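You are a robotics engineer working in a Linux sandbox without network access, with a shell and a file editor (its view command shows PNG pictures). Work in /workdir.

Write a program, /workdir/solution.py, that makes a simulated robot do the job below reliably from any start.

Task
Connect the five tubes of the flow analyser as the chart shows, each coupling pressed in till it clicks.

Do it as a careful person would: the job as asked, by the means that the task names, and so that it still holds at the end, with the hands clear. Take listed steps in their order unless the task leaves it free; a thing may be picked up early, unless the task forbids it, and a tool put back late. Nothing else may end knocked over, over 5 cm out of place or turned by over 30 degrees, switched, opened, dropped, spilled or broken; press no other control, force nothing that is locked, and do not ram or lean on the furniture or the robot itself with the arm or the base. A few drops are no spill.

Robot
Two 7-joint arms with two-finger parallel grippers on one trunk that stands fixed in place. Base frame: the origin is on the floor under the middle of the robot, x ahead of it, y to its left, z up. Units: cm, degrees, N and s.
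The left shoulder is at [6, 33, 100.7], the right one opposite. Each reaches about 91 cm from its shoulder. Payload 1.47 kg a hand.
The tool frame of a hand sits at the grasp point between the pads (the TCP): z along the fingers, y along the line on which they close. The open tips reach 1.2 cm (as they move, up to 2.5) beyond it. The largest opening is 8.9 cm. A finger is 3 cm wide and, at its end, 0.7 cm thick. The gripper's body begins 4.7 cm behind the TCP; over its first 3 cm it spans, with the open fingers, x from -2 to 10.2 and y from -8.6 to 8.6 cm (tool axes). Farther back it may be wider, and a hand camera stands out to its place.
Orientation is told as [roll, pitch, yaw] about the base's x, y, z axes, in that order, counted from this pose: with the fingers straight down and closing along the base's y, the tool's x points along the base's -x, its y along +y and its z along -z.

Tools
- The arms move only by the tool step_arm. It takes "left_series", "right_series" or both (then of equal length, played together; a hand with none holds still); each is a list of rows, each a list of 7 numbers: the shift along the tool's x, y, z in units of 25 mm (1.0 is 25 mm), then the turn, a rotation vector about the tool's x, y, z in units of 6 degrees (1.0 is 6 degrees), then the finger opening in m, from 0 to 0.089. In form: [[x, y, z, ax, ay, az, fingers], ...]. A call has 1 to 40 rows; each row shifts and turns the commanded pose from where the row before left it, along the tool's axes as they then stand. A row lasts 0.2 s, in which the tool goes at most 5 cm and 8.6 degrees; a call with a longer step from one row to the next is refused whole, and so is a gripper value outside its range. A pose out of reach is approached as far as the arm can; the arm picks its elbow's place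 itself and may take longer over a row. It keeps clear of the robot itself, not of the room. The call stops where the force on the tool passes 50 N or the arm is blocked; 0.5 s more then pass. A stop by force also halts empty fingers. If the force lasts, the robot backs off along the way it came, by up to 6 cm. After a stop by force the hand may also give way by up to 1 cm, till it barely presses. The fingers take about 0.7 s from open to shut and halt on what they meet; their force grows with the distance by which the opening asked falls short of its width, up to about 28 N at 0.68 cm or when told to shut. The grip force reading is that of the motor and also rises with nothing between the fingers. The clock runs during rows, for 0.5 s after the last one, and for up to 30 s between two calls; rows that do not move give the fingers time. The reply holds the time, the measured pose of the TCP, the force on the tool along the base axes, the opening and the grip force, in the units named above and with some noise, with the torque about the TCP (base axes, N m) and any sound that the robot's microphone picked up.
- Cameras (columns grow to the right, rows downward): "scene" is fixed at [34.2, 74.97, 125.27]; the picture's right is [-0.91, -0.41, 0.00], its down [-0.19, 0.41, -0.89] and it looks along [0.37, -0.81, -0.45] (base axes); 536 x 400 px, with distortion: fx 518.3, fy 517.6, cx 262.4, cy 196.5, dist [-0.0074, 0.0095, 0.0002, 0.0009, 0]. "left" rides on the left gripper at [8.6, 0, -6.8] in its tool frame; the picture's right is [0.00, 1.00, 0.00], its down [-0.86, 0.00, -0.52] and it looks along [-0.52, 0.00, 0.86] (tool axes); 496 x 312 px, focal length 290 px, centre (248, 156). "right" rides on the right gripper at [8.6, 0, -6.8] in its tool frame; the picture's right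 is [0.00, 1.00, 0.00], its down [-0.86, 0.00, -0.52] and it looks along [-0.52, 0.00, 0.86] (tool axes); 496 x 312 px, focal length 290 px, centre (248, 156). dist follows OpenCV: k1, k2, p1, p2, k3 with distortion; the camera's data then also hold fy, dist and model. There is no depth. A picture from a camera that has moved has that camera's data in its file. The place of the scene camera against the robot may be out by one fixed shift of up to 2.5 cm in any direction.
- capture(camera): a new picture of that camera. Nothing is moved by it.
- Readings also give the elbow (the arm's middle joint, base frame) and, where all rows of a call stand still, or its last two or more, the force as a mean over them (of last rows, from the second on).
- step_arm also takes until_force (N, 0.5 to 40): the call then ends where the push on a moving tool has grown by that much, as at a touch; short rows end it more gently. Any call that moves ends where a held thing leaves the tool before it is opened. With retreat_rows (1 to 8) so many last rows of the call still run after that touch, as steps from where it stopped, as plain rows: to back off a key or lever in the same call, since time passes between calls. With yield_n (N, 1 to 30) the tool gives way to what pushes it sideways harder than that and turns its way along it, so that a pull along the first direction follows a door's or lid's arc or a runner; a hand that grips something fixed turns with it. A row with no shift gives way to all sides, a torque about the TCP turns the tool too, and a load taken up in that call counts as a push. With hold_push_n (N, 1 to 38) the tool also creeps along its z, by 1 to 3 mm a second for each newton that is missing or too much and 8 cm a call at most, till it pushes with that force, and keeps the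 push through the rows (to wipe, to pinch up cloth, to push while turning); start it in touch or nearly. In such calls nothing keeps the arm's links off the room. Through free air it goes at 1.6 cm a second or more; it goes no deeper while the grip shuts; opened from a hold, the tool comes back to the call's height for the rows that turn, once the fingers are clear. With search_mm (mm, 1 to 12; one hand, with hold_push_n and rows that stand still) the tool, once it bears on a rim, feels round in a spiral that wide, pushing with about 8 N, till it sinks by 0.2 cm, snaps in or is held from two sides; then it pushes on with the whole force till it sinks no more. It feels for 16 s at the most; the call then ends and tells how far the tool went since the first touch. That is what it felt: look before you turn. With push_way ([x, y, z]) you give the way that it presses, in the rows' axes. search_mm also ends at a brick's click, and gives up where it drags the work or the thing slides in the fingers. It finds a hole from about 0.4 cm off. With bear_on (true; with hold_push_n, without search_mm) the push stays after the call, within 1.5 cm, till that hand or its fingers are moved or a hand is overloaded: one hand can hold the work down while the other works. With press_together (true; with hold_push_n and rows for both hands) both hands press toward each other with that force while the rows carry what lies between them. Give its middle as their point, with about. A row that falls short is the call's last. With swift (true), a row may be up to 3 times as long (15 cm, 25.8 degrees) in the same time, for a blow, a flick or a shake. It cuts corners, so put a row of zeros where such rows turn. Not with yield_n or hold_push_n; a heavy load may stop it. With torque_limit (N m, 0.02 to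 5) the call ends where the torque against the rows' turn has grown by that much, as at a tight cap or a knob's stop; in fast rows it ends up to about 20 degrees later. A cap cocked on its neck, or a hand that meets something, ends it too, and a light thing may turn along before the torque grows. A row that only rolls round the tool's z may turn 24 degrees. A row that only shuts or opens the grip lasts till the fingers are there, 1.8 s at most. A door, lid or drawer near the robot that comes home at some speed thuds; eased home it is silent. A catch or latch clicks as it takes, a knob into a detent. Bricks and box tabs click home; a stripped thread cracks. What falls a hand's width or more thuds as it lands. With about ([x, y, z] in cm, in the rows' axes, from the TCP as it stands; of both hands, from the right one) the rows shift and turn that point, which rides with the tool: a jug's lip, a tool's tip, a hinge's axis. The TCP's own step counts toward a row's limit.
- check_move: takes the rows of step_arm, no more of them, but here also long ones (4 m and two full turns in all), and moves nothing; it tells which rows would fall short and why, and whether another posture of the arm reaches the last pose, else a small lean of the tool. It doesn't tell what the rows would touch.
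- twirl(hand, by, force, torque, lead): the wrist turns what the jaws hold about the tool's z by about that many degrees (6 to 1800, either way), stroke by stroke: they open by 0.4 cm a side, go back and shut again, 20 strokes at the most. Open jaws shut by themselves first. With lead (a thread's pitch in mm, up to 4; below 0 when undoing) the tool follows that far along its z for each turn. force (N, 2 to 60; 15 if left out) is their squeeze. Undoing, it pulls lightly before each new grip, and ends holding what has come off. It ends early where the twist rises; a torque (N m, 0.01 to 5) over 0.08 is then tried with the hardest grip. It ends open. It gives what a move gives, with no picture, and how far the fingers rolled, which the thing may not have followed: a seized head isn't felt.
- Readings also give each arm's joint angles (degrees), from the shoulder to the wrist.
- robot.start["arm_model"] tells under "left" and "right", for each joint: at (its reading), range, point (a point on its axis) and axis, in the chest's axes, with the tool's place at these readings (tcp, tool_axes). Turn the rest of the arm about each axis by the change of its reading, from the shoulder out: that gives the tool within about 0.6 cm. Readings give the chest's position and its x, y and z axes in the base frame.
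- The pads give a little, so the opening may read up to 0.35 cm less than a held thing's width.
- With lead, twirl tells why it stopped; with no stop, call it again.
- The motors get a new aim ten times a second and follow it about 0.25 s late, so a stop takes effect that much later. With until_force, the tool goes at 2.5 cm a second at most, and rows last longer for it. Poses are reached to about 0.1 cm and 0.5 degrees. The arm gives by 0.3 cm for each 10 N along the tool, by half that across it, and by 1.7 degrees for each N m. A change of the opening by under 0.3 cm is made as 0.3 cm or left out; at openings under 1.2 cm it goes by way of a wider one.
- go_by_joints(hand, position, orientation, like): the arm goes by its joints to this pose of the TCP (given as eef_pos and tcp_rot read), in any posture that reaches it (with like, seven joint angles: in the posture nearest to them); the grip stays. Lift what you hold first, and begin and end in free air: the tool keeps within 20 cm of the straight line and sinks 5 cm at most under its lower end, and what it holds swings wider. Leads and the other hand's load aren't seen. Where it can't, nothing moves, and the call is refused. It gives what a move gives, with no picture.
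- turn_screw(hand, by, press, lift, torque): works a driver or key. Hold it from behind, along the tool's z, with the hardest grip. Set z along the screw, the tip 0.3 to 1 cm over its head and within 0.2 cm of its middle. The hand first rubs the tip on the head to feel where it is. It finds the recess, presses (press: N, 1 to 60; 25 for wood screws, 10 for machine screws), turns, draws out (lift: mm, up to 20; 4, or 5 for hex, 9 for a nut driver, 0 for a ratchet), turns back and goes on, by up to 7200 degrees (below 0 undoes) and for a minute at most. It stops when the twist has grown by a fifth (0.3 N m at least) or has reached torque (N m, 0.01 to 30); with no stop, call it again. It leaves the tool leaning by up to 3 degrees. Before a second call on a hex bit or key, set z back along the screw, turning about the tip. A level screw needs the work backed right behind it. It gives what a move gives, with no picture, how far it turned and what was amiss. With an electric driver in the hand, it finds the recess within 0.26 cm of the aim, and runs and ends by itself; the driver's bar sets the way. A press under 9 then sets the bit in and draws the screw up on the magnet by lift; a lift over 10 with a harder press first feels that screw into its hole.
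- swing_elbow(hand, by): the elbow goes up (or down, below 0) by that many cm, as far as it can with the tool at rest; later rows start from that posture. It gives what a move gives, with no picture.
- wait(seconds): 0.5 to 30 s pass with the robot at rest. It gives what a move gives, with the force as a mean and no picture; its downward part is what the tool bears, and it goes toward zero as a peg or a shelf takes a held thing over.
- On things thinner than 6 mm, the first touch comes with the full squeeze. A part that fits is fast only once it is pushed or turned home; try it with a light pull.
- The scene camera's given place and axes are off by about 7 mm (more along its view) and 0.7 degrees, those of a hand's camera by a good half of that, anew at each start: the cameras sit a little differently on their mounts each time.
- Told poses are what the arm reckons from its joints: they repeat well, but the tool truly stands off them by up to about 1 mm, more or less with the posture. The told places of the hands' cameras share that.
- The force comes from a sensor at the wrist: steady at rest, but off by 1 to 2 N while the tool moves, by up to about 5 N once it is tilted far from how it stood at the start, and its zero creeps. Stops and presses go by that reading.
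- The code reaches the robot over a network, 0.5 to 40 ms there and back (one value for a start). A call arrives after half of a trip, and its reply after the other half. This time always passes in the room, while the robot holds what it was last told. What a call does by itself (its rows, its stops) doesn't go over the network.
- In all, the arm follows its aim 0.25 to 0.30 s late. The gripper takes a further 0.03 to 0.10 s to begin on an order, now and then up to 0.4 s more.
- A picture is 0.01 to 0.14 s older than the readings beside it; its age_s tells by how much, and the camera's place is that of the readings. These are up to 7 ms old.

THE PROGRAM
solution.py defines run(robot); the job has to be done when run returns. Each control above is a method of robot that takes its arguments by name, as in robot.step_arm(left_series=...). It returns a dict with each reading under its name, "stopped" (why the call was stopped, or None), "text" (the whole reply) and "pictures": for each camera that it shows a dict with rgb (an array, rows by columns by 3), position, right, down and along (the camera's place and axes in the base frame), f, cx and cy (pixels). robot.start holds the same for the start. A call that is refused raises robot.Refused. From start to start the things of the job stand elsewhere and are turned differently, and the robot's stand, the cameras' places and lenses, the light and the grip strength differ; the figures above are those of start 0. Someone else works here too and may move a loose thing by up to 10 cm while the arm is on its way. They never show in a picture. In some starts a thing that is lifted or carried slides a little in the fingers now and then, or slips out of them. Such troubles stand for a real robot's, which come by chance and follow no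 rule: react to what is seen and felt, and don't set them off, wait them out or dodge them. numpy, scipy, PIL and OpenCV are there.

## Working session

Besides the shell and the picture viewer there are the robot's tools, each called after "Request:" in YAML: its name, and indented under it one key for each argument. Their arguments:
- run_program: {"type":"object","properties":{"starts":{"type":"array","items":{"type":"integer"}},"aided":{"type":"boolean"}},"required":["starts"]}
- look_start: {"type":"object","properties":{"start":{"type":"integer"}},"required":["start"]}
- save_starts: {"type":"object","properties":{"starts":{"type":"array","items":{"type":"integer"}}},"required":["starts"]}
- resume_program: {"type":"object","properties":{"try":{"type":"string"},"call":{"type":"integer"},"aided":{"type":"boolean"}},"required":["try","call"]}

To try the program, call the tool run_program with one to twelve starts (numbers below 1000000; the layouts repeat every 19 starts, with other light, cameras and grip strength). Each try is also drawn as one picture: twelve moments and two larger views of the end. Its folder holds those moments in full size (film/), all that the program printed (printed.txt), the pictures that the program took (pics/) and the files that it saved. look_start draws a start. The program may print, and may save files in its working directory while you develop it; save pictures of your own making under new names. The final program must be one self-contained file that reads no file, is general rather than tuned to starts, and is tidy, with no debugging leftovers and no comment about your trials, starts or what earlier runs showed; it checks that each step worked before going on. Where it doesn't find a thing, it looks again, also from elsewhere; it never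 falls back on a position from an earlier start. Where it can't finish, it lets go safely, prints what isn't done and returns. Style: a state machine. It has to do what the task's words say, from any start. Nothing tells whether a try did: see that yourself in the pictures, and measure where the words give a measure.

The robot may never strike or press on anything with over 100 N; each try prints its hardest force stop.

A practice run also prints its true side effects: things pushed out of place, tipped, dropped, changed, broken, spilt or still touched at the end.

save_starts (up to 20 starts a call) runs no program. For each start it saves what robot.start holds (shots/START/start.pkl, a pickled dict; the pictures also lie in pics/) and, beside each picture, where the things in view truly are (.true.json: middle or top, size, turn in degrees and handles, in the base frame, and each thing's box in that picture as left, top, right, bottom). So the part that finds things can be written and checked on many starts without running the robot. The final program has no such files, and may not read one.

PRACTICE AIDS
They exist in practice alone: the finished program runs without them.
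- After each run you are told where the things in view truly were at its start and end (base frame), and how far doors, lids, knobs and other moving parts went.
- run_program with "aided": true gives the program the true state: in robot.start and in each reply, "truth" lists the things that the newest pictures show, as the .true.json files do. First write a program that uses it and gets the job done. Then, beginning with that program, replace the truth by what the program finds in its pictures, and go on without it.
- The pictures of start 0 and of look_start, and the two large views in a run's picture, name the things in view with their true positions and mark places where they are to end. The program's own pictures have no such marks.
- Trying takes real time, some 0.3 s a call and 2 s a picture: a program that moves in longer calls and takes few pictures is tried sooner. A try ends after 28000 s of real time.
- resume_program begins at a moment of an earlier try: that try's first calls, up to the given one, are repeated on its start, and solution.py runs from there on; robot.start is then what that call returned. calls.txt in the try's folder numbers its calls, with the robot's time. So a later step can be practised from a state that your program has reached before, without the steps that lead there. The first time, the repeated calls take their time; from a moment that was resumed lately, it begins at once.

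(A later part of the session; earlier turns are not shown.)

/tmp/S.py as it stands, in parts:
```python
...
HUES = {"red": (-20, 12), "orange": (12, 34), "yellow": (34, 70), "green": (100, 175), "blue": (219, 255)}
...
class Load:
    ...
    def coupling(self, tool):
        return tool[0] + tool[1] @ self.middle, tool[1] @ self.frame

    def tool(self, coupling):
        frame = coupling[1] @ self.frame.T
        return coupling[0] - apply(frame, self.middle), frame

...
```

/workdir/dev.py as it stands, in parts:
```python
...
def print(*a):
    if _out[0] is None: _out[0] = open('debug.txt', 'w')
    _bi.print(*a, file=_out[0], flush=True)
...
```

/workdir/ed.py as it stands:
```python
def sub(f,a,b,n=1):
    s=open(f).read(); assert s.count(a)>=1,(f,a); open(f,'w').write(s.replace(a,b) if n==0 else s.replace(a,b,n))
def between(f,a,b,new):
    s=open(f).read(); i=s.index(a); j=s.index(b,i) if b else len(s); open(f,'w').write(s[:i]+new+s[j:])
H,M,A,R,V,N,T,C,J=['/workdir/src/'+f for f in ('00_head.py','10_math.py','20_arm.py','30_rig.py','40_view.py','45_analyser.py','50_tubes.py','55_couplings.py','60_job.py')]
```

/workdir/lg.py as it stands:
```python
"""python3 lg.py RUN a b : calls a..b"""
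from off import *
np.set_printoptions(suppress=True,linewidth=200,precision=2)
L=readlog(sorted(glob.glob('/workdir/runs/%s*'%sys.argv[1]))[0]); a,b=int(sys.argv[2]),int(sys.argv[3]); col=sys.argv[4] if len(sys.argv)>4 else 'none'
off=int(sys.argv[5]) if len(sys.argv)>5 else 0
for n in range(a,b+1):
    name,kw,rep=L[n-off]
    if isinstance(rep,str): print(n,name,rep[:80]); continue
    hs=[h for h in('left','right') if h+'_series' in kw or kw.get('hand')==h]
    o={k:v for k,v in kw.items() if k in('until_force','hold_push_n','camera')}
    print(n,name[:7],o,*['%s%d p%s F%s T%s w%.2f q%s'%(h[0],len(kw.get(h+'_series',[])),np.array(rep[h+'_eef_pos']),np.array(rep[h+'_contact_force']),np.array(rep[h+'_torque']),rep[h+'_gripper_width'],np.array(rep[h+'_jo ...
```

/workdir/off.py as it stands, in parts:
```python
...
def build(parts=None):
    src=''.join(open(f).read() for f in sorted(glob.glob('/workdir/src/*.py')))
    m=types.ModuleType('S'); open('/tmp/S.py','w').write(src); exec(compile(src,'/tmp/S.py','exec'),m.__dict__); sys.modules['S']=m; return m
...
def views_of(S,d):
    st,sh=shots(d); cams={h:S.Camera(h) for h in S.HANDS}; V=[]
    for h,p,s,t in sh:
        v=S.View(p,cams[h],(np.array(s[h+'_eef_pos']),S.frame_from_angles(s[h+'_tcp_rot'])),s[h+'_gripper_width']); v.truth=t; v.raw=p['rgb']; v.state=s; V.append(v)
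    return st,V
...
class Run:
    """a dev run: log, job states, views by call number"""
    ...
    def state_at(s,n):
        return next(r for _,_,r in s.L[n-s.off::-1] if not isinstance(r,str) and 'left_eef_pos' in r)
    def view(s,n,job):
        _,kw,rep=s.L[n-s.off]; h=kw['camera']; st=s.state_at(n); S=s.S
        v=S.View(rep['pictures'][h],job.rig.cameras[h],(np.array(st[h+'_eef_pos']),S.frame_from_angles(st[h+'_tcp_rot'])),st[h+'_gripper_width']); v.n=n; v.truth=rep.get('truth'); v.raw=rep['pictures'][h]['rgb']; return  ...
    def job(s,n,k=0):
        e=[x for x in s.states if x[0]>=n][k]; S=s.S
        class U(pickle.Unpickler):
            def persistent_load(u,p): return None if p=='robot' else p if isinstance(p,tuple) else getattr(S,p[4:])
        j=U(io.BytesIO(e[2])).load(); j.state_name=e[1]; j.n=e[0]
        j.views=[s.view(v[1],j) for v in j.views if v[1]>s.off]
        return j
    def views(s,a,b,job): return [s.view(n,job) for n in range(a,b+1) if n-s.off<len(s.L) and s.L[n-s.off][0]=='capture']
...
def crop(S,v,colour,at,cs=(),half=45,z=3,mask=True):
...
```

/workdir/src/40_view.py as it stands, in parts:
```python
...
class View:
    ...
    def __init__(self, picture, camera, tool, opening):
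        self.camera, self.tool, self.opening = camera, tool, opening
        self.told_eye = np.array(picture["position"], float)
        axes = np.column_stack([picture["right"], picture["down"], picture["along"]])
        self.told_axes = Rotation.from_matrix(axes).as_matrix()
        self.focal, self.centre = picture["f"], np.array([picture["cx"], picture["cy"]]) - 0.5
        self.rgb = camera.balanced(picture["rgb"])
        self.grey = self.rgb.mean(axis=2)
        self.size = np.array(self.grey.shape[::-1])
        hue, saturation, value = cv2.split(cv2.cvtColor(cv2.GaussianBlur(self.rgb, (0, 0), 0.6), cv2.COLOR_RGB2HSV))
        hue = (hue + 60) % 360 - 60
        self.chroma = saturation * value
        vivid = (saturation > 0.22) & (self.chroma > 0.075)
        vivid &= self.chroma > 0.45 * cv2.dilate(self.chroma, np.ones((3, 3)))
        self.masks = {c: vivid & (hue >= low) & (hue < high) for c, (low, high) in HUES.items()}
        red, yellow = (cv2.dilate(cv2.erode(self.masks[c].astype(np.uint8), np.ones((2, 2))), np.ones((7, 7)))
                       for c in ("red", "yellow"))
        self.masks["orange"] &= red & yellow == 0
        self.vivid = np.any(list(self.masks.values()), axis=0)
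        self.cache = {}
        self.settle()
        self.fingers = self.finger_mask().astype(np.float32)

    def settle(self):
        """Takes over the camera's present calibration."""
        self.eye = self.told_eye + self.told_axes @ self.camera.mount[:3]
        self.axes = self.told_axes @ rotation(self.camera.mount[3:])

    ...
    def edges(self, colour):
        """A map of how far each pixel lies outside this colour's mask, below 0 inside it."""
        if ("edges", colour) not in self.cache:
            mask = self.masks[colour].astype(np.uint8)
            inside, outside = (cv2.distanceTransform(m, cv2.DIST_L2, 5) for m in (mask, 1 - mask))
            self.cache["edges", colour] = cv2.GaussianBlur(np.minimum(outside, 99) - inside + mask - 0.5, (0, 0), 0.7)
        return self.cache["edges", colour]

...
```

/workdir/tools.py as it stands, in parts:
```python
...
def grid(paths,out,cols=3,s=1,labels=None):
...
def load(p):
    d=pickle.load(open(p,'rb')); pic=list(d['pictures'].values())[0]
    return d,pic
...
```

```bash
cd /workdir && grep -E -B1 -A4 "^== take" runs/017_start0/debug.txt | grep -E "take|fit|try_a|carry" | cut -c1-160 | head -40; python3 lg.py 017_start0 60 70 yellow | cut -c1-230
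```

```text
== take [59] t95 real132
     fit [0.8  0.93 1.   0.95] moved [-0.04 -0.02  0.04] [-3.  4.  0.] pin [ 0.57  0.31 -0.24  0.98]
     fit [0.8  0.93 1.   0.95 0.97] moved [ 0.03  0.05 -0.03] [-0.  0.  0.] pin [ 0.69  0.32 -0.36  1.    1.  ]
     fit [0.21] moved [-0.02 -0.08  0.12] [-0. -1.  0.] pin [1.]
== try_again [70] t114 real163
== take [78] t122 real176
     fit [0.78 0.95 0.95 0.95] moved [ 0.05 -0.02 -0.02] [-1.  0.  0.] pin [0.66 1.   1.   1.  ]
     fit [0.78 0.95 0.95 0.93 0.97] moved [ 0.   -0.    0.02] [-0.  0.  0.] pin [0.66 1.   1.   1.   1.  ]
     fit [0.11] moved [ 0.02 -0.04  0.  ] [ 0. -0.  0.] pin [1.]
== try_again [87] t134 real194
== take [95] t142 real207
     fit [0.8  0.95 0.88 0.93] moved [ 0.02 -0.    0.  ] [-0. -0.  0.] pin [0.58 1.   1.   1.  ]
     fit [0.8  0.95 0.9  0.93 0.97] moved [ 0.03 -0.    0.  ] [-0.  0.  0.] pin [0.6 1.  1.  1.  1. ]
     fit [0.18] moved [-0.03  0.01  0.09] [-0. -1.  0.] pin [1.]
== try_again [104] t155 real225
== take [157] t261 real386
     fit [0.93 0.97 0.95 0.97] moved [-0.09 -0.03  0.03] [ 0.  1. -0.] pin [0.5 0.5 1.  1. ]
== try_again [162] t269 real398
== take [178] t295 real455
     fit [0.55 0.97 0.88 0.93 0.88] moved [ 0.08 -0.03 -0.03] [-0.  1.  0.] pin [0.44 0.75 1.   0.98 1.  ]
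     fit [0.57 0.95 0.88 0.93 0.82 0.95] moved [-0.03  0.09  0.03] [-0. -0. -0.] pin [0.17 0.76 1.   1.06 1.   0.97]
     fit [0.11] moved [-0.14 -0.08  0.03] [ 0. -1. -0.] pin [0.78]
== try_again [187] t312 real483
== take [200] t332 real515
     fit [0.57 0.95 0.93 0.97 0.95] moved [ 0.03 -0.01 -0.  ] [ 0. -0.  0.] pin [0.16 0.95 1.16 0.97 1.  ]
     fit [0.53 0.95 0.93 0.97 1.   0.95] moved [-0.    0.01  0.01] [-0. -0.  0.] pin [0.2  0.95 1.16 0.95 1.   1.  ]
     fit [0.14] moved [-0.02  0.06  0.1 ] [-0. -1.  0.] pin [0.49]
== try_again [210] t350 real541
== take [265] t459 real726
     fit [0.93 0.86 0.95 1.  ] moved [-0.08  0.04  0.06] [0. 3. 0.] pin [1.   0.82 0.35 1.  ]
     fit [0.93 0.81 0.95 1.   1.  ] moved [ 0.01 -0.01 -0.04] [0. 0. 0.] pin [1.   0.8  0.37 1.   1.  ]
     fit [0.14] moved [-0.17  0.05  0.04] [ 0. -5.  0.] pin [1.]
== try_again [275] t478 real760
== take [284] t490 real786
     fit [0.93 1.   0.85 0.93] moved [ 0.03 -0.04  0.  ] [-0.  1. -0.] pin [1.   1.   0.57 1.  ]
== try_again [288] t495 real796
== take [296] t507 real819
     fit [0.93 1.   1.   1.  ] moved [0.05 0.03 0.01] [-0.  1. -0.] pin [1.  0.5 1.  1. ]
     fit [0.93 1.   1.   1.   1.  ] moved [-0.01  0.03  0.03] [ 0.  1. -0.] pin [1.  0.5 1.  1.  1. ]
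     fit [0.6] moved [-0.04  0.04  0.05] [ 0. -3. -0.] pin [1.]
60 step_ar {} r2 p[55.59 -6.4  89.18] F[ 0.6 -1.2  0.5] T[-0.01  0.01  0.13] w4.17 q[  40   16  -22  140  144   63 -160]   
61 go_by_j {} r0 p[30.74  7.62 82.34] F[ 1.2 -0.4  0. ] T[0.02 0.03 0.09] w4.17 q[ 42  27 -10 127  81  77 -82]   
62 go_by_j {} r0 p[19.72 -6.41 76.36] F[ 2.   0.8 -0.2] T[-0.03  0.14  0.  ] w4.17 q[ 40  38   7 113  17  89  -2]   
63 go_by_j {} r0 p[52.28  8.03 86.46] F[ 0.5 -0.7  0.5] T[0.12 0.02 0.01] w4.17 q[  44   60   32   87 -107  113  155]   
64 step_ar {} r1 p[52.31  7.93 86.57] F[ 0.8 -0.4  0.6] T[ 0.12  0.02 -0.04] w4.17 q[  44   60   31   87 -107  114  155]   
65 capture {'camera': 'right'}   [([59.7, -6.2, 102.8], 86, -178.0), ([65.3, 0.1, 86.9], 82, 56.0)]
66 step_ar {'until_force': 5} r9 p[59.52  4.25 86.29] F[ 0.3 -0.7  0.2] T[ 0.1  -0.01  0.02] w4.17 q[  41   64   26   80 -110  110  153]   
67 capture {'camera': 'right'}   [([59.7, -6.2, 102.8], 86, -178.0), ([65.3, 0.1, 86.9], 82, 56.0)]
68 step_ar {'until_force': 5} r5 p[63.36  1.52 86.84] F[ 0.9 -0.4  0.7] T[ 0.14  0.03 -0.05] w4.17 q[  36   62   25   81 -113  106  148]   
69 step_ar {} r2 p[63.39  1.48 86.85] F[ 0.7 -0.8  0.3] T[ 0.1  -0.01  0.  ] w1.48 q[  36   62   25   81 -113  106  148]   
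70 capture {'camera': 'right'}   [([59.7, -6.2, 102.8], 86, -178.0), ([65.4, 0.1, 86.9], 82, 56.0)]
```

```bash
cd /workdir && cat > t_hand.py <<'E'
from off import *
S=build(); ims=[]; lab=[]
for name in sys.argv[1:]:
    R=Run(S,name)
    for n in range(1,len(R.L)):
        nm,kw,rep=R.L[n]
        if nm!='capture': continue
        st=R.state_at(n+R.off); h=kw['camera']
        if not 1.3<st[h+'_gripper_width']<1.65: continue
        k=max(i for i,x in enumerate(R.states) if x[0]<n+R.off); j=R.job(R.states[k][0],[x[1] for x in R.states if x[0]>=R.states[k][0]].index(R.states[k][1])); v=R.view(n+R.off,j)
        col=(j.load or j.hold).colour; c=j.load.coupling(v.tool) if j.load else j.coupling
        ims.append(crop(S,v,col,v.tool[0]+2.2*v.tool[1][:,2],[c],half=60,z=2)); lab.append('%s %d %.0f'%(name[-2:],n,np.degrees(np.arccos(c[1][:,2]@v.tool[1][:,2]))))
print(len(ims)); grid(ims[:24],'v/a.png',6,1,labels=lab)
E
python3 t_hand.py 017_start0 017_start39 017_start41
```

```text
19
```

View /workdir/v/a.png

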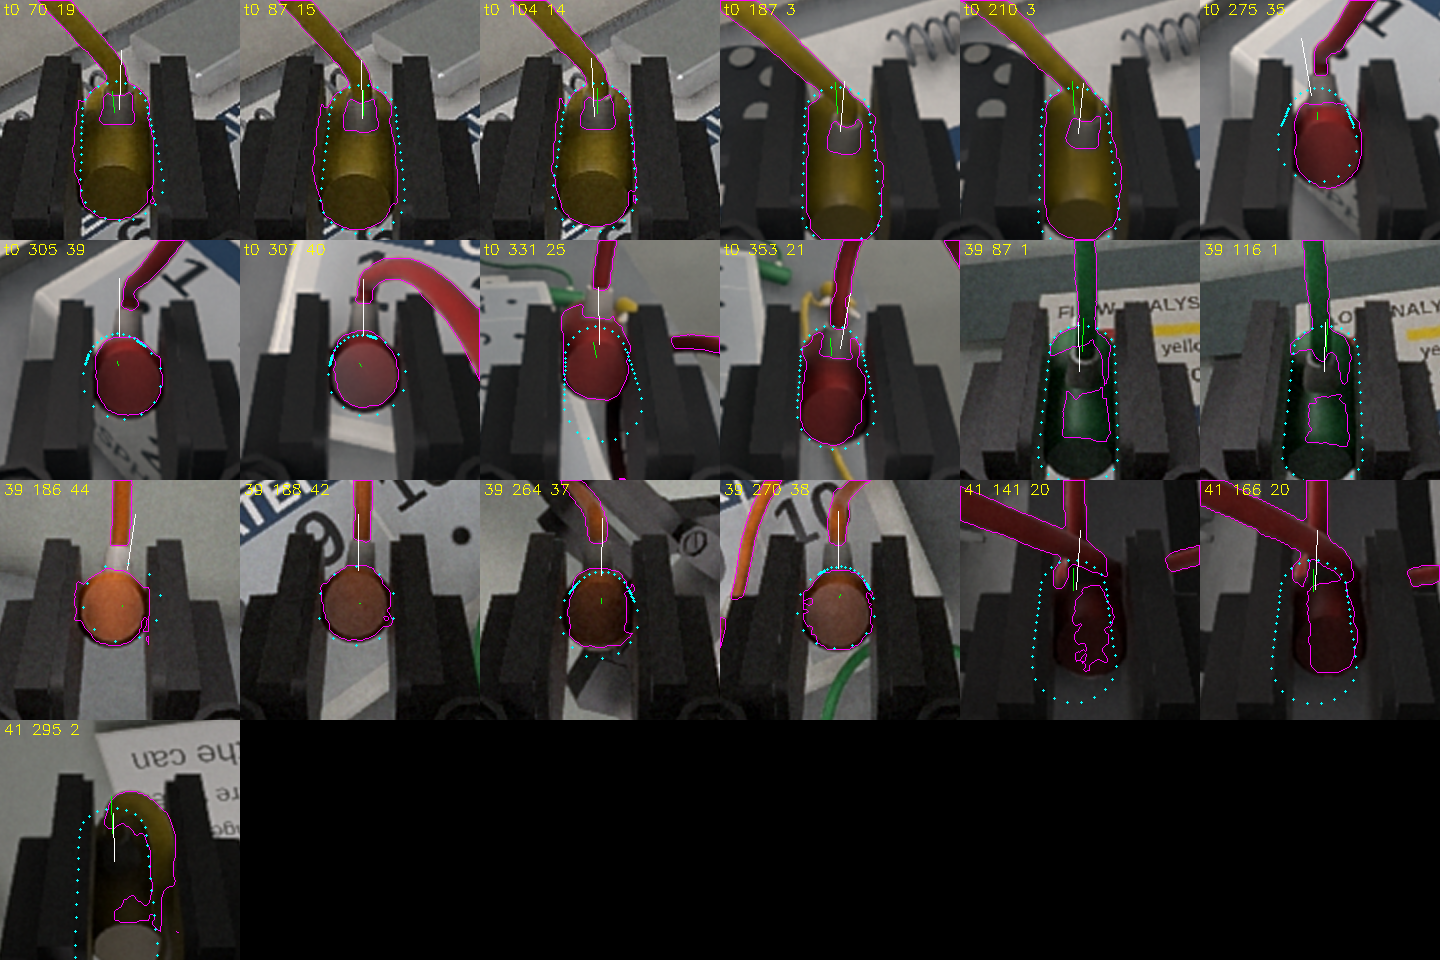

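```bash
cd /workdir && cat > dbg.sh <<'E'
#!/bin/bash
# dbg.sh RUN [from] [to] : compact debug output
grep -v -E "^ +fit|^== (calib|read_ch|find_an|present|let_go)" runs/$1/debug.txt | sed 's/step_arm stopped=//; s/the force on the tool changed by as much as was asked; *[a-z]* *[a-z]*//; s/heard=None//; s/ real[0-9]*//; s/it sank and bears again, or is held from two sides; the com*//; s/the [a-z]* tool went since the first touch/went/; s/  */ /g; s/\[ /[/g' | cut -c1-190 | awk '/^==/{printf "\n%s",$0;next}{printf " |%s",$0}' | sed 's/^== //' | sed -n "${2:-1},${3:-999}p"
E
chmod +x dbg.sh; ./dbg.sh 017_start39; ./dbg.sh 017_start41
```

```text
survey [18] t22 | seated [] {'red': (83, 0), 'orange': (133, 2), 'yellow': (131, 1), 'green': (102, 2), 'blue': (109, 2)}
pinch [35] t41 | pinch green right at [16.88 -30.36 -3.64] cost 2.2 from_end 3.7 side 1 tilt 9 [-0. 0. 1.57] | closed w 0.27 off [0.07 0.13 -0.01]
hoist [44] t60
inspect [48] t91 | at [-9.99 -7.46 9.68] pin [-0.01 0.72 0.7 ] spigot [0.1 -0.69 0.72] vs hang [1.04 0.62 -1.64] len 26.3 err [-0.03 0.18 -0.08] tilt 134/127 yaw 4/-176.0 pin [1.13 1. 1. 1. 1. ] | presentation 8.164431459007721 roll 99 fingers [0.52 0.35 -0.78] to [-7.39 12.47 17.24] pin [0.66 0.24 0.71]
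inspect [60] t119 | vs predicted [-0.34 2.42 0.08] [3. 7. -16.] views 3 | at [-7.73 14.89 17.32] pin [0.78 -0. 0.62] spigot [-0.62 -0.17 0.77] vs hang [0.53 1.62 -1.47] len 26.3 err [-0.03 0.07 0.1 ] tilt 129/127 yaw 96/96.0 pin [0.69 0.5 0.95] | presentation 6.835403713053638 roll -12 fingers [0.55 0.38 -0.75] to [-0.81 4.29 18.19] pin [0.73 0.27 0.63]
inspect [69] t137 | vs predicted [0.16 -0.42 -0.16] [-5. 2. -10.] views 3 | at [-0.65 3.87 18.03] pin [0.79 0.18 0.59] spigot [-0.55 -0.22 0.8 ] vs hang [0.02 1.34 -1.57] len 26.3 err [-0.11 0.11 0.03] tilt 126/127 yaw 106/109.0 pin [0.55 1.05 0.5 ]
take [74] t140 | [78] go_by_joints REFUSED it found no way there; nothing moved
try_again [87] t159
inspect [89] t161 | vs predicted [0.13 -0.02 0.03] [5. -1. 2.] views 4 | at [-0.56 3.86 18.1 ] pin [0.78 0.18 0.6 ] spigot [-0.53 -0.3 0.79] vs hang [0.11 1.33 -1.48] len 26.3 err [-0.11 0.08 0.16] tilt 127/129 yaw 109/109.0 pin [0.55 0.5 0.98 1.09]
take [99] t174 | [103] go_by_joints REFUSED it found no way there; nothing moved | [104] go_by_joints REFUSED it found no way there; nothing moved | [107] go_by_joints REFUSED it found no way there; nothing moved
try_again [116] t195
inspect [118] t197 | vs predicted [0.06 0.01 -0.12] [0. -1. 0.] views 4 | at [-0.53 3.9 18.05] pin [0.79 0.2 0.58] spigot [-0.51 -0.31 0.8 ] vs hang [0.15 1.37 -1.54] len 26.3 err [-0.18 0.05 0.17] tilt 125/129 yaw 110/109.0 pin [0.5 0.5 1.05 0.61] |SETBACK the green coupling can't be brought where it can be taken
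recover [128] t210
survey [132] t237 | [134] posture off [-15. 0. 15. -0. 0. 0. -0.] | seated [] {'red': (76, 0), 'orange': (67, 1), 'yellow': (125, 2), 'green': (74, 2), 'blue': (109, 2)}
pinch [152] t258 | pinch orange right at [9.04 -23.61 -2.1 ] cost 6.1 from_end 10.0 side 1 tilt 9 [-0. 0. 2.3] | closed w 0.33 off [0.05 0.06 0.4 ]
hoist [161] t275
inspect [164] t297 | at [-12.97 -20.55 8.1 ] pin [0.87 0.15 -0.47] spigot [0.46 0.08 0.88] vs hang [-1.36 0.19 -2.37] len 20.0 err [0.05 0.06 0.16] tilt 62/64 yaw 100/102.0 pin [0.5 0.5 0.84 0.5 ] | presentation 5.120816253743732 roll 90 fingers [0.37 0.07 -0.93] to [-3.26 -11.12 14.6 ] pin [0.5 -0.74 -0.45]
inspect [172] t313 | vs predicted [-0.18 0.3 -0.25] [1. -2. -14.] views 3 | at [-3.43 -10.82 14.35] pin [0.33 -0.83 -0.46] spigot [0.09 -0.45 0.89] vs hang [-0.63 1.56 -2.61] len 20.0 err [0.06 -0.12 0.09] tilt 63/64 yaw 19/21.0 pin [0.3 1. 1. ]
take [177] t317 | port 9 left in hand [-0.27 -0.05 2.34] slant 42 w 1.47 at [-3.32 3.15 14.28]
carry [186] t330
plug [187] t339 | [190] t342 row 7 (left hand):  | [191] t346 row 6 (left hand): heard=snap went: [-0.01, -0.01, -1.03] | port 9 left in hand [-0.22 -0.07 2.4 ] slant 43 w 1.47 at [0.09 -0.1 1.41]
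inspect [194] t350 | at [-4.5 -28.19 9.29] pin [-0.42 -0.09 0.9 ] spigot [0.48 0.82 0.3 ] vs hang [1.13 1.07 -1.69] len 10.0 err [0.01 -0.18 -0.03] tilt 155/154 yaw 144/-37.0 pin [1. 1.03 1. 1.16] | presentation inf |SETBACK the orange coupling can't be brought where it can be taken
recover [204] t364
survey [207] t378 | seated [9] {'red': (88, 1), 'orange': (47, 2), 'yellow': (120, 2), 'green': (50, 1), 'blue': (103, 2)}
pinch [228] t410 | pinch orange right at [-10.03 -14.84 -3.19] cost 1.4 from_end 4.8 side 1 tilt 0 [0. 0. 1.57] | closed w 0.33 off [0. -0.13 -0.02]
hoist [236] t428
inspect [239] t440 | at [-6.29 -15.82 9.87] pin [-0.56 -0.8 0.23] spigot [0.77 -0.4 0.49] vs hang [-1.69 -0.27 -1.1 ] len 4.8 err [0.08 0.14 -0.05] tilt 103/106 yaw 123/-65.0 pin [0.5 0.92 0.5 ] | presentation 6.407742678736075 roll -18 fingers [0.26 0.48 -0.83] to [-5.25 -17.11 16.02] pin [-0.15 -0.97 -0.18]
inspect [246] t452 | vs predicted [0.2 -0.2 2. ] [-5. 64. 5.] views 4 | at [-5.05 -17.31 18.02] pin [-0.11 -0.99 0.09] spigot [0.9 -0.14 -0.42] vs hang [-1.11 -0.67 0.13] len 4.8 err [-0.01 0.04 -0.03] tilt 95/94 yaw 4/-179.0 pin [0.5 0.76 1. 0.5 ]
take [254] t462 | port 10 left in hand [-0.2 -0.04 2.33] slant 38 w 1.53 at [-4.94 0.6 17.92]
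carry [268] t484
plug [269] t489 | [272] t492 row 6 (left hand):  | [273] t496 row 6 (left hand): heard=snap went: [-0.05, 0.03, -1.15] | port 10 left in hand [-0.21 -0.03 2.3 ] slant 39 w 1.47 at [-0.02 -0.03 1.37]
survey [275] t500 | seated [9, 10] {'red': (87, 0), 'orange': (93, 1), 'yellow': (119, 1), 'green': (65, 2), 'blue': (122, 2)}
pinch [296] t522 | pinch green right at [-5.64 -24.9 0.48] cost 0.9 from_end 3.7 side -1 tilt 0 [0. 0. 1.57] | closed w 0.27 off [-0.04 0.02 -0.08]
hoist [304] t542
inspect [307] t561 | at [-1.71 -4.07 15.2 ] pin [0.72 0.21 0.66] spigot [-0.61 -0.27 0.75] vs hang [0.7 1.25 2.92] len 26.3 err [-0.04 0.14 0.05] tilt 131/129 yaw 109/108.0 pin [0.99 0.5 1.15 0.5 ] | presentation 6.970338315387637 roll 0 fingers [0.5 0.5 -0.71] to [-6.09 13.3 15.49] pin [0.74 0.2 0.64]
inspect [319] t589 | vs predicted [0.87 1.53 -0.31] [4. 2. 11.] views 4 | at [-5.23 14.83 15.18] pin [0.71 0.3 0.64] spigot [-0.51 -0.4 0.76] vs hang [1.5 2.78 2.64] len 26.3 err [-0.07 0.1 0.22] tilt 129/129 yaw 119/118.0 pin [1.02 1.11 0.56 0.22]
survey [17] t23 | seated [] {'red': (77, 1), 'orange': (101, 2), 'yellow': (97, 2), 'green': (41, 2), 'blue': (73, 2)}
pinch [34] t43 | pinch yellow left at [19.67 15.84 -4.15] cost 5.6 from_end 7.3 side 1 tilt 26 [-0. -0. 2.07] | [41] t59 row 8 (left hand):  | closed w 0.0 off [0.08 0.02 -0.23] |SETBACK the left hand closed on nothing, or on more than the yellow tube
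recover [45] t63
survey [45] t63 | seated [] {'red': (76, 1), 'orange': (93, 2), 'yellow': (122, 2), 'green': (41, 1), 'blue': (70, 2)}
pinch [64] t84 | pinch red left at [14.63 17.35 0.24] cost 5.0 from_end 6.3 side 1 tilt 29 [-1.1 -0. 2.19] | closed w 0.27 off [0.01 0.08 0.34]
hoist [72] t100
inspect [76] t126 | at [-10.5 10.16 13.23] pin [-0.36 -0.08 -0.93] spigot [0.28 0.94 -0.19] vs hang [-0.23 -0.03 3.28] len 23.7 err [0.27 -0.02 1.03] tilt 22/144 yaw 160/160.0 pin [0. 0.91 -0.5 -0.07]
take [83] t132 | [85] posture off [-15. 0. 15. -0. -0. 0. -0.]
try_again [89] t142
inspect [90] t143 | vs predicted [0.02 0.08 -0.22] [-76. -53. -152.] views 4 | at [-10.46 10.33 12.97] pin [0.44 0.38 0.81] spigot [-0.12 -0.87 0.48] vs hang [-0.19 0.14 3.04] len 23.7 err [-0.09 0.05 0.1 ] tilt 144/144 yaw 161/160.0 pin [0. 0.75 0.5 0.21] | presentation 8.86399039860051 roll -117 fingers [0.26 -0.44 -0.86] to [-8.66 -1.44 23.88] pin [-0.48 0.35 0.8 ]
inspect [100] t162 | vs predicted [-1.74 -0.1 -1.21] [-2. 2. -12.] views 5 | at [-10.4 -1.55 22.68] pin [-0.36 0.48 0.8 ] spigot [0.88 -0.1 0.46] vs hang [-1.82 -0.45 1.88] len 23.7 err [0.08 0.07 0.12] tilt 143/144 yaw 71/-107.0 pin [0.4 0. 0.34 0. 0.5 ] | presentation 9.196248422529754 roll -9 fingers [0.14 -0.6 -0.79] to [-12.57 -5.89 26.69] pin [-0.5 0.3 0.81]
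inspect [111] t182 | vs predicted [3.22 0.76 -0.26] [6. -2. 23.] views 4 | at [-9.35 -5.13 26.43] pin [-0.59 -0.01 0.81] spigot [0.69 0.51 0.51] vs hang [1.71 -0.31 1.64] len 23.7 err [0.04 -0.01 0.07] tilt 144/144 yaw 116/-61.0 pin [-0.93 0.92 0.04 1. ]
inspect [119] t189 | at [-11.63 -4. 35.25] pin [-0.62 0.62 -0.47] spigot [0.55 0.78 0.3 ] vs hang [1.66 -7.6 -1.21] len 6.3 err [0.13 -0.02 0.02] tilt 62/62 yaw 172/176.0 pin [0.39 0.85 0.5 0.5 1.01]
take [131] t206
try_again [141] t220
inspect [143] t223 | vs predicted [-0.05 -0.01 0.06] [-0. -0. -0.] views 5 | at [-11.61 -3.98 35.23] pin [-0.62 0.63 -0.48] spigot [0.51 0.78 0.37] vs hang [1.68 -7.57 -1.25] len 6.3 err [0.08 0. -0.03] tilt 62/62 yaw 179/176.0 pin [0.5 1. 0.94 0.5 -0.14]
take [157] t244
try_again [166] t259
inspect [168] t261 | [173] posture off [-19. 0. 19. 0. -0. -1. 0.] | [174] go_by_joints REFUSED it found no way there; nothing moved | [179] posture off [-16. 0. 16. -0. -0. 0. -0.] | vs predicted [0. -0.13 0.12] [0. 0. 1.] views 5 | at [-11.59 -4.02 35.25] pin [-0.63 0.62 -0.47] spigot [0.5 0.78 0.37] vs hang [1.7 -7.62 -1.22] len 6.3 err [0.05 -0.01 -0.08] tilt 62/62 yaw 0/176.0 pin [0.31 1. 0.89 0.5 0.2 ]
take [185] t284
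try_again [191] t294
inspect [192] t296 | [201] posture off [-13. 0. 11. -0. 1. -0. -1.] | vs predicted [-0.04 -0.11 0.14] [44. -44. 33.] views 5 | at [-11.62 -4.01 35.25] pin [-0.63 0.62 -0.47] spigot [0.55 0.78 0.3 ] vs hang [1.68 -7.6 -1.22] len 6.3 err [0.05 -0.01 -0.06] tilt 62/62 yaw 173/176.0 pin [0.22 1. 0.39 0.5 0.4 ] |SETBACK the red coupling can't be brought where it can be taken
recover [210] t324
survey [214] t352 | [216] posture off [-13. 0. 13. -0. -1. 0. 1.] | seated [] {'red': (37, 1), 'orange': (73, 2), 'yellow': (107, 2), 'green': (44, 1), 'blue': (66, 2)}
pinch [231] t369 | pinch yellow left at [19.82 16.02 -4.06] cost 5.1 from_end 6.9 side 1 tilt 26 [-0. -0. 2.3] | [238] t384 row 9 (left hand):  | closed w 0.27 off [-0.01 -0. 0.04]
hoist [240] t386
inspect [243] t412 | at [-11.76 9.9 13.57] pin [0. 0. -1.] spigot [0. 0. -0.66] vs hang [-1.06 -2.39 3.04] len 23.1 err [0.1 -0. 0.15] tilt 0/1 yaw 0/134.0 pin [1. 1. -0.5] |SETBACK the yellow tube slipped out of the fingers
recover [248] t416 | [249] t418 heard=thud 
survey [250] t419 | seated [] {'red': (39, 1), 'orange': (91, 2), 'yellow': (109, 2), 'green': (30, 1), 'blue': (79, 2)}
pinch [269] t440 | pinch yellow left at [-9.23 8.78 -2.95] cost 0.2 from_end 5.0 side -1 tilt 0 [0. 0. 1.57] | closed w 0.27 off [0.05 0.03 -0.06]
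hoist [277] t456
inspect [280] t475 | at [0.89 2.98 20.21] pin [0.97 -0.23 -0.1 ] spigot [-0.04 0.27 -0.96] vs hang [2.65 -0.81 6.99] len 25.0 err [0.04 0. 0.09] tilt 84/85 yaw 75/-103.0 pin [-0.05 0.5 0.5 ]
take [285] t480
try_again [295] t496
inspect [297] t499 | [299] posture off [10. -7. 14. 11. -84. -4. 44.] | [299] t502 go_by_joints stopped=ght hand): the held thing left the tool; the commanded pose is now the measured  |SETBACK the right arm was stopped on its way
```

```bash
cd /workdir && cat > t_ori.py <<'E'
from off import *
S=build(); ims=[]; lab=[]
for name,ns in (('017_start0',(150,277)),('017_start41',(76,168,185,280,285))):
    R=Run(S,name)
    for n in ns:
        i=max(k for k,x in enumerate(R.states) if x[0]==n); j=R.job(R.states[i+1][0]); V=R.views(n+1,R.states[i+1][0],j); col=j.hold.colour; c=j.coupling
        for v in (V+[V[-1]]*5)[:min(5,len(V))]: ims.append(crop(S,v,col,c[0],[c],half=45,z=3)); lab.append('%s %d'%(name[-2:],v.n))
print(len(ims)); grid(ims,'v/a.png',6,0.85,labels=lab)
E
python3 t_ori.py
```

```text
23
```

View /workdir/v/a.png

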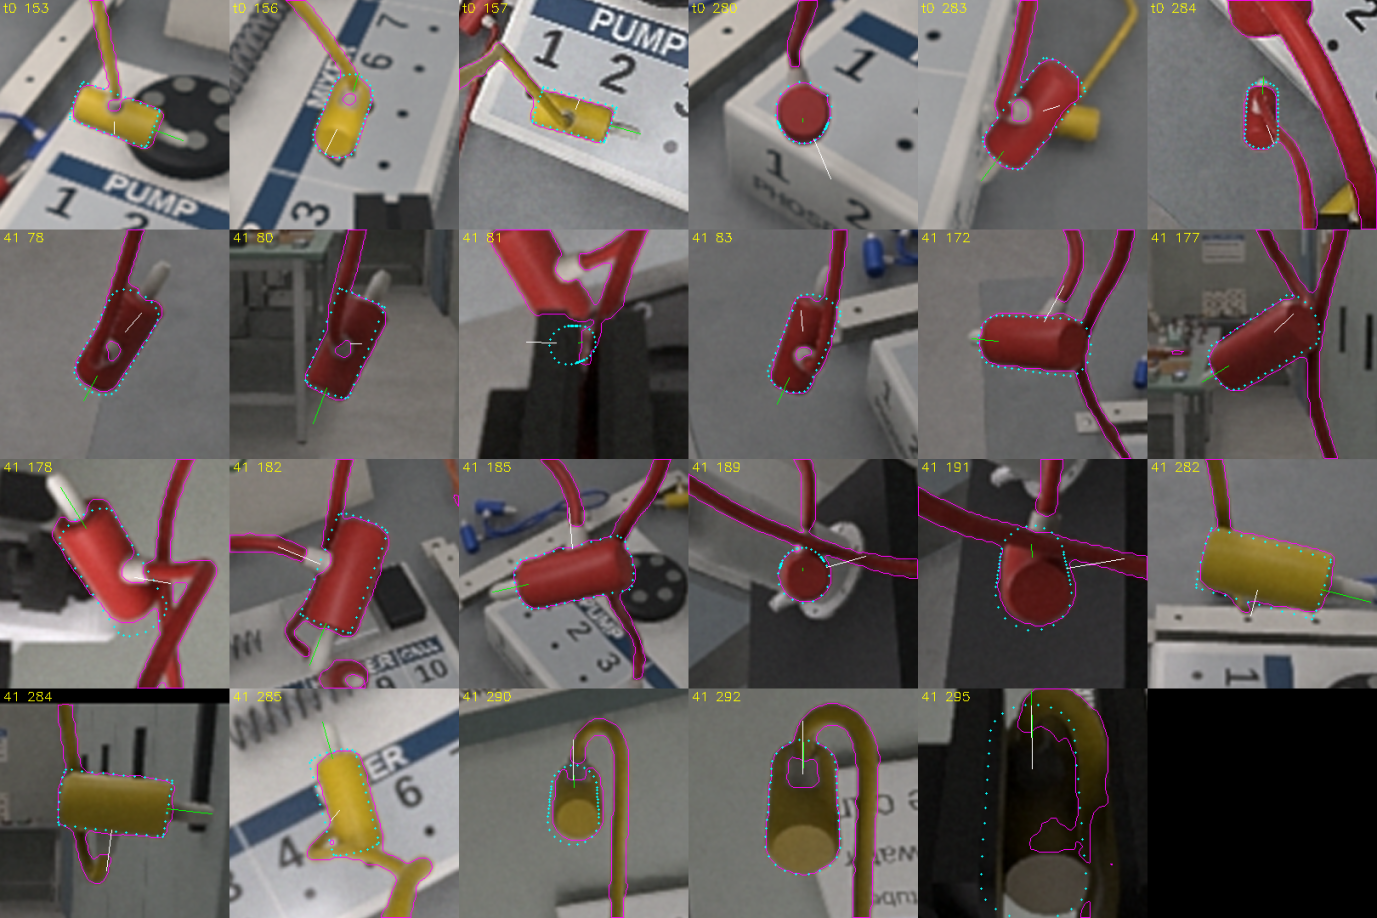

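```bash
cd /workdir && python3 - <<'E'
from ed import *
sub(V,'''        hue, saturation, value = cv2.split(cv2.cvtColor(cv2.GaussianBlur(self.rgb, (0, 0), 0.6), cv2.COLOR_RGB2HSV))
        hue = (hue + 60) % 360 - 60
        self.chroma = saturation * value
        vivid = (saturation > 0.22) & (self.chroma > 0.075)
''','''        hue, self.saturation, self.chroma = self.tints(0.6)
        vivid = (self.saturation > 0.22) & (self.chroma > 0.075)
''')
sub(V,'''    def settle(self):''','''    def tints(self, blur):
        """Maps of hue (in degrees, from -60), saturation and chroma."""
        hue, saturation, value = cv2.split(cv2.cvtColor(cv2.GaussianBlur(self.rgb, (0, 0), blur), cv2.COLOR_RGB2HSV))
        return (hue + 60) % 360 - 60, saturation, saturation * value

    def settle(self):''')
sub(V,'''        """A map of how far each pixel lies outside this colour's mask, below 0 inside it."""
        if ("edges", colour) not in self.cache:
            mask = self.masks[colour].astype(np.uint8)
''','''        """A map of how far each pixel lies outside the things of this colour, below 0 inside them, even in deep shade."""
        if ("edges", colour) not in self.cache:
            (hue, saturation, chroma), (low, high) = self.tints(1.2), HUES[colour]
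            shaded = (hue >= low - 6) & (hue < high + 6) & (saturation > 0.36) & (chroma > 0.022) & (chroma < 0.12)
            shaded &= chroma > 0.4 * cv2.dilate(chroma, np.ones((5, 5)))
            mask = (self.masks[colour] | shaded).astype(np.uint8)
''')
E
python3 t_hand.py 017_start0 017_start39 017_start41
```

```text
19
```

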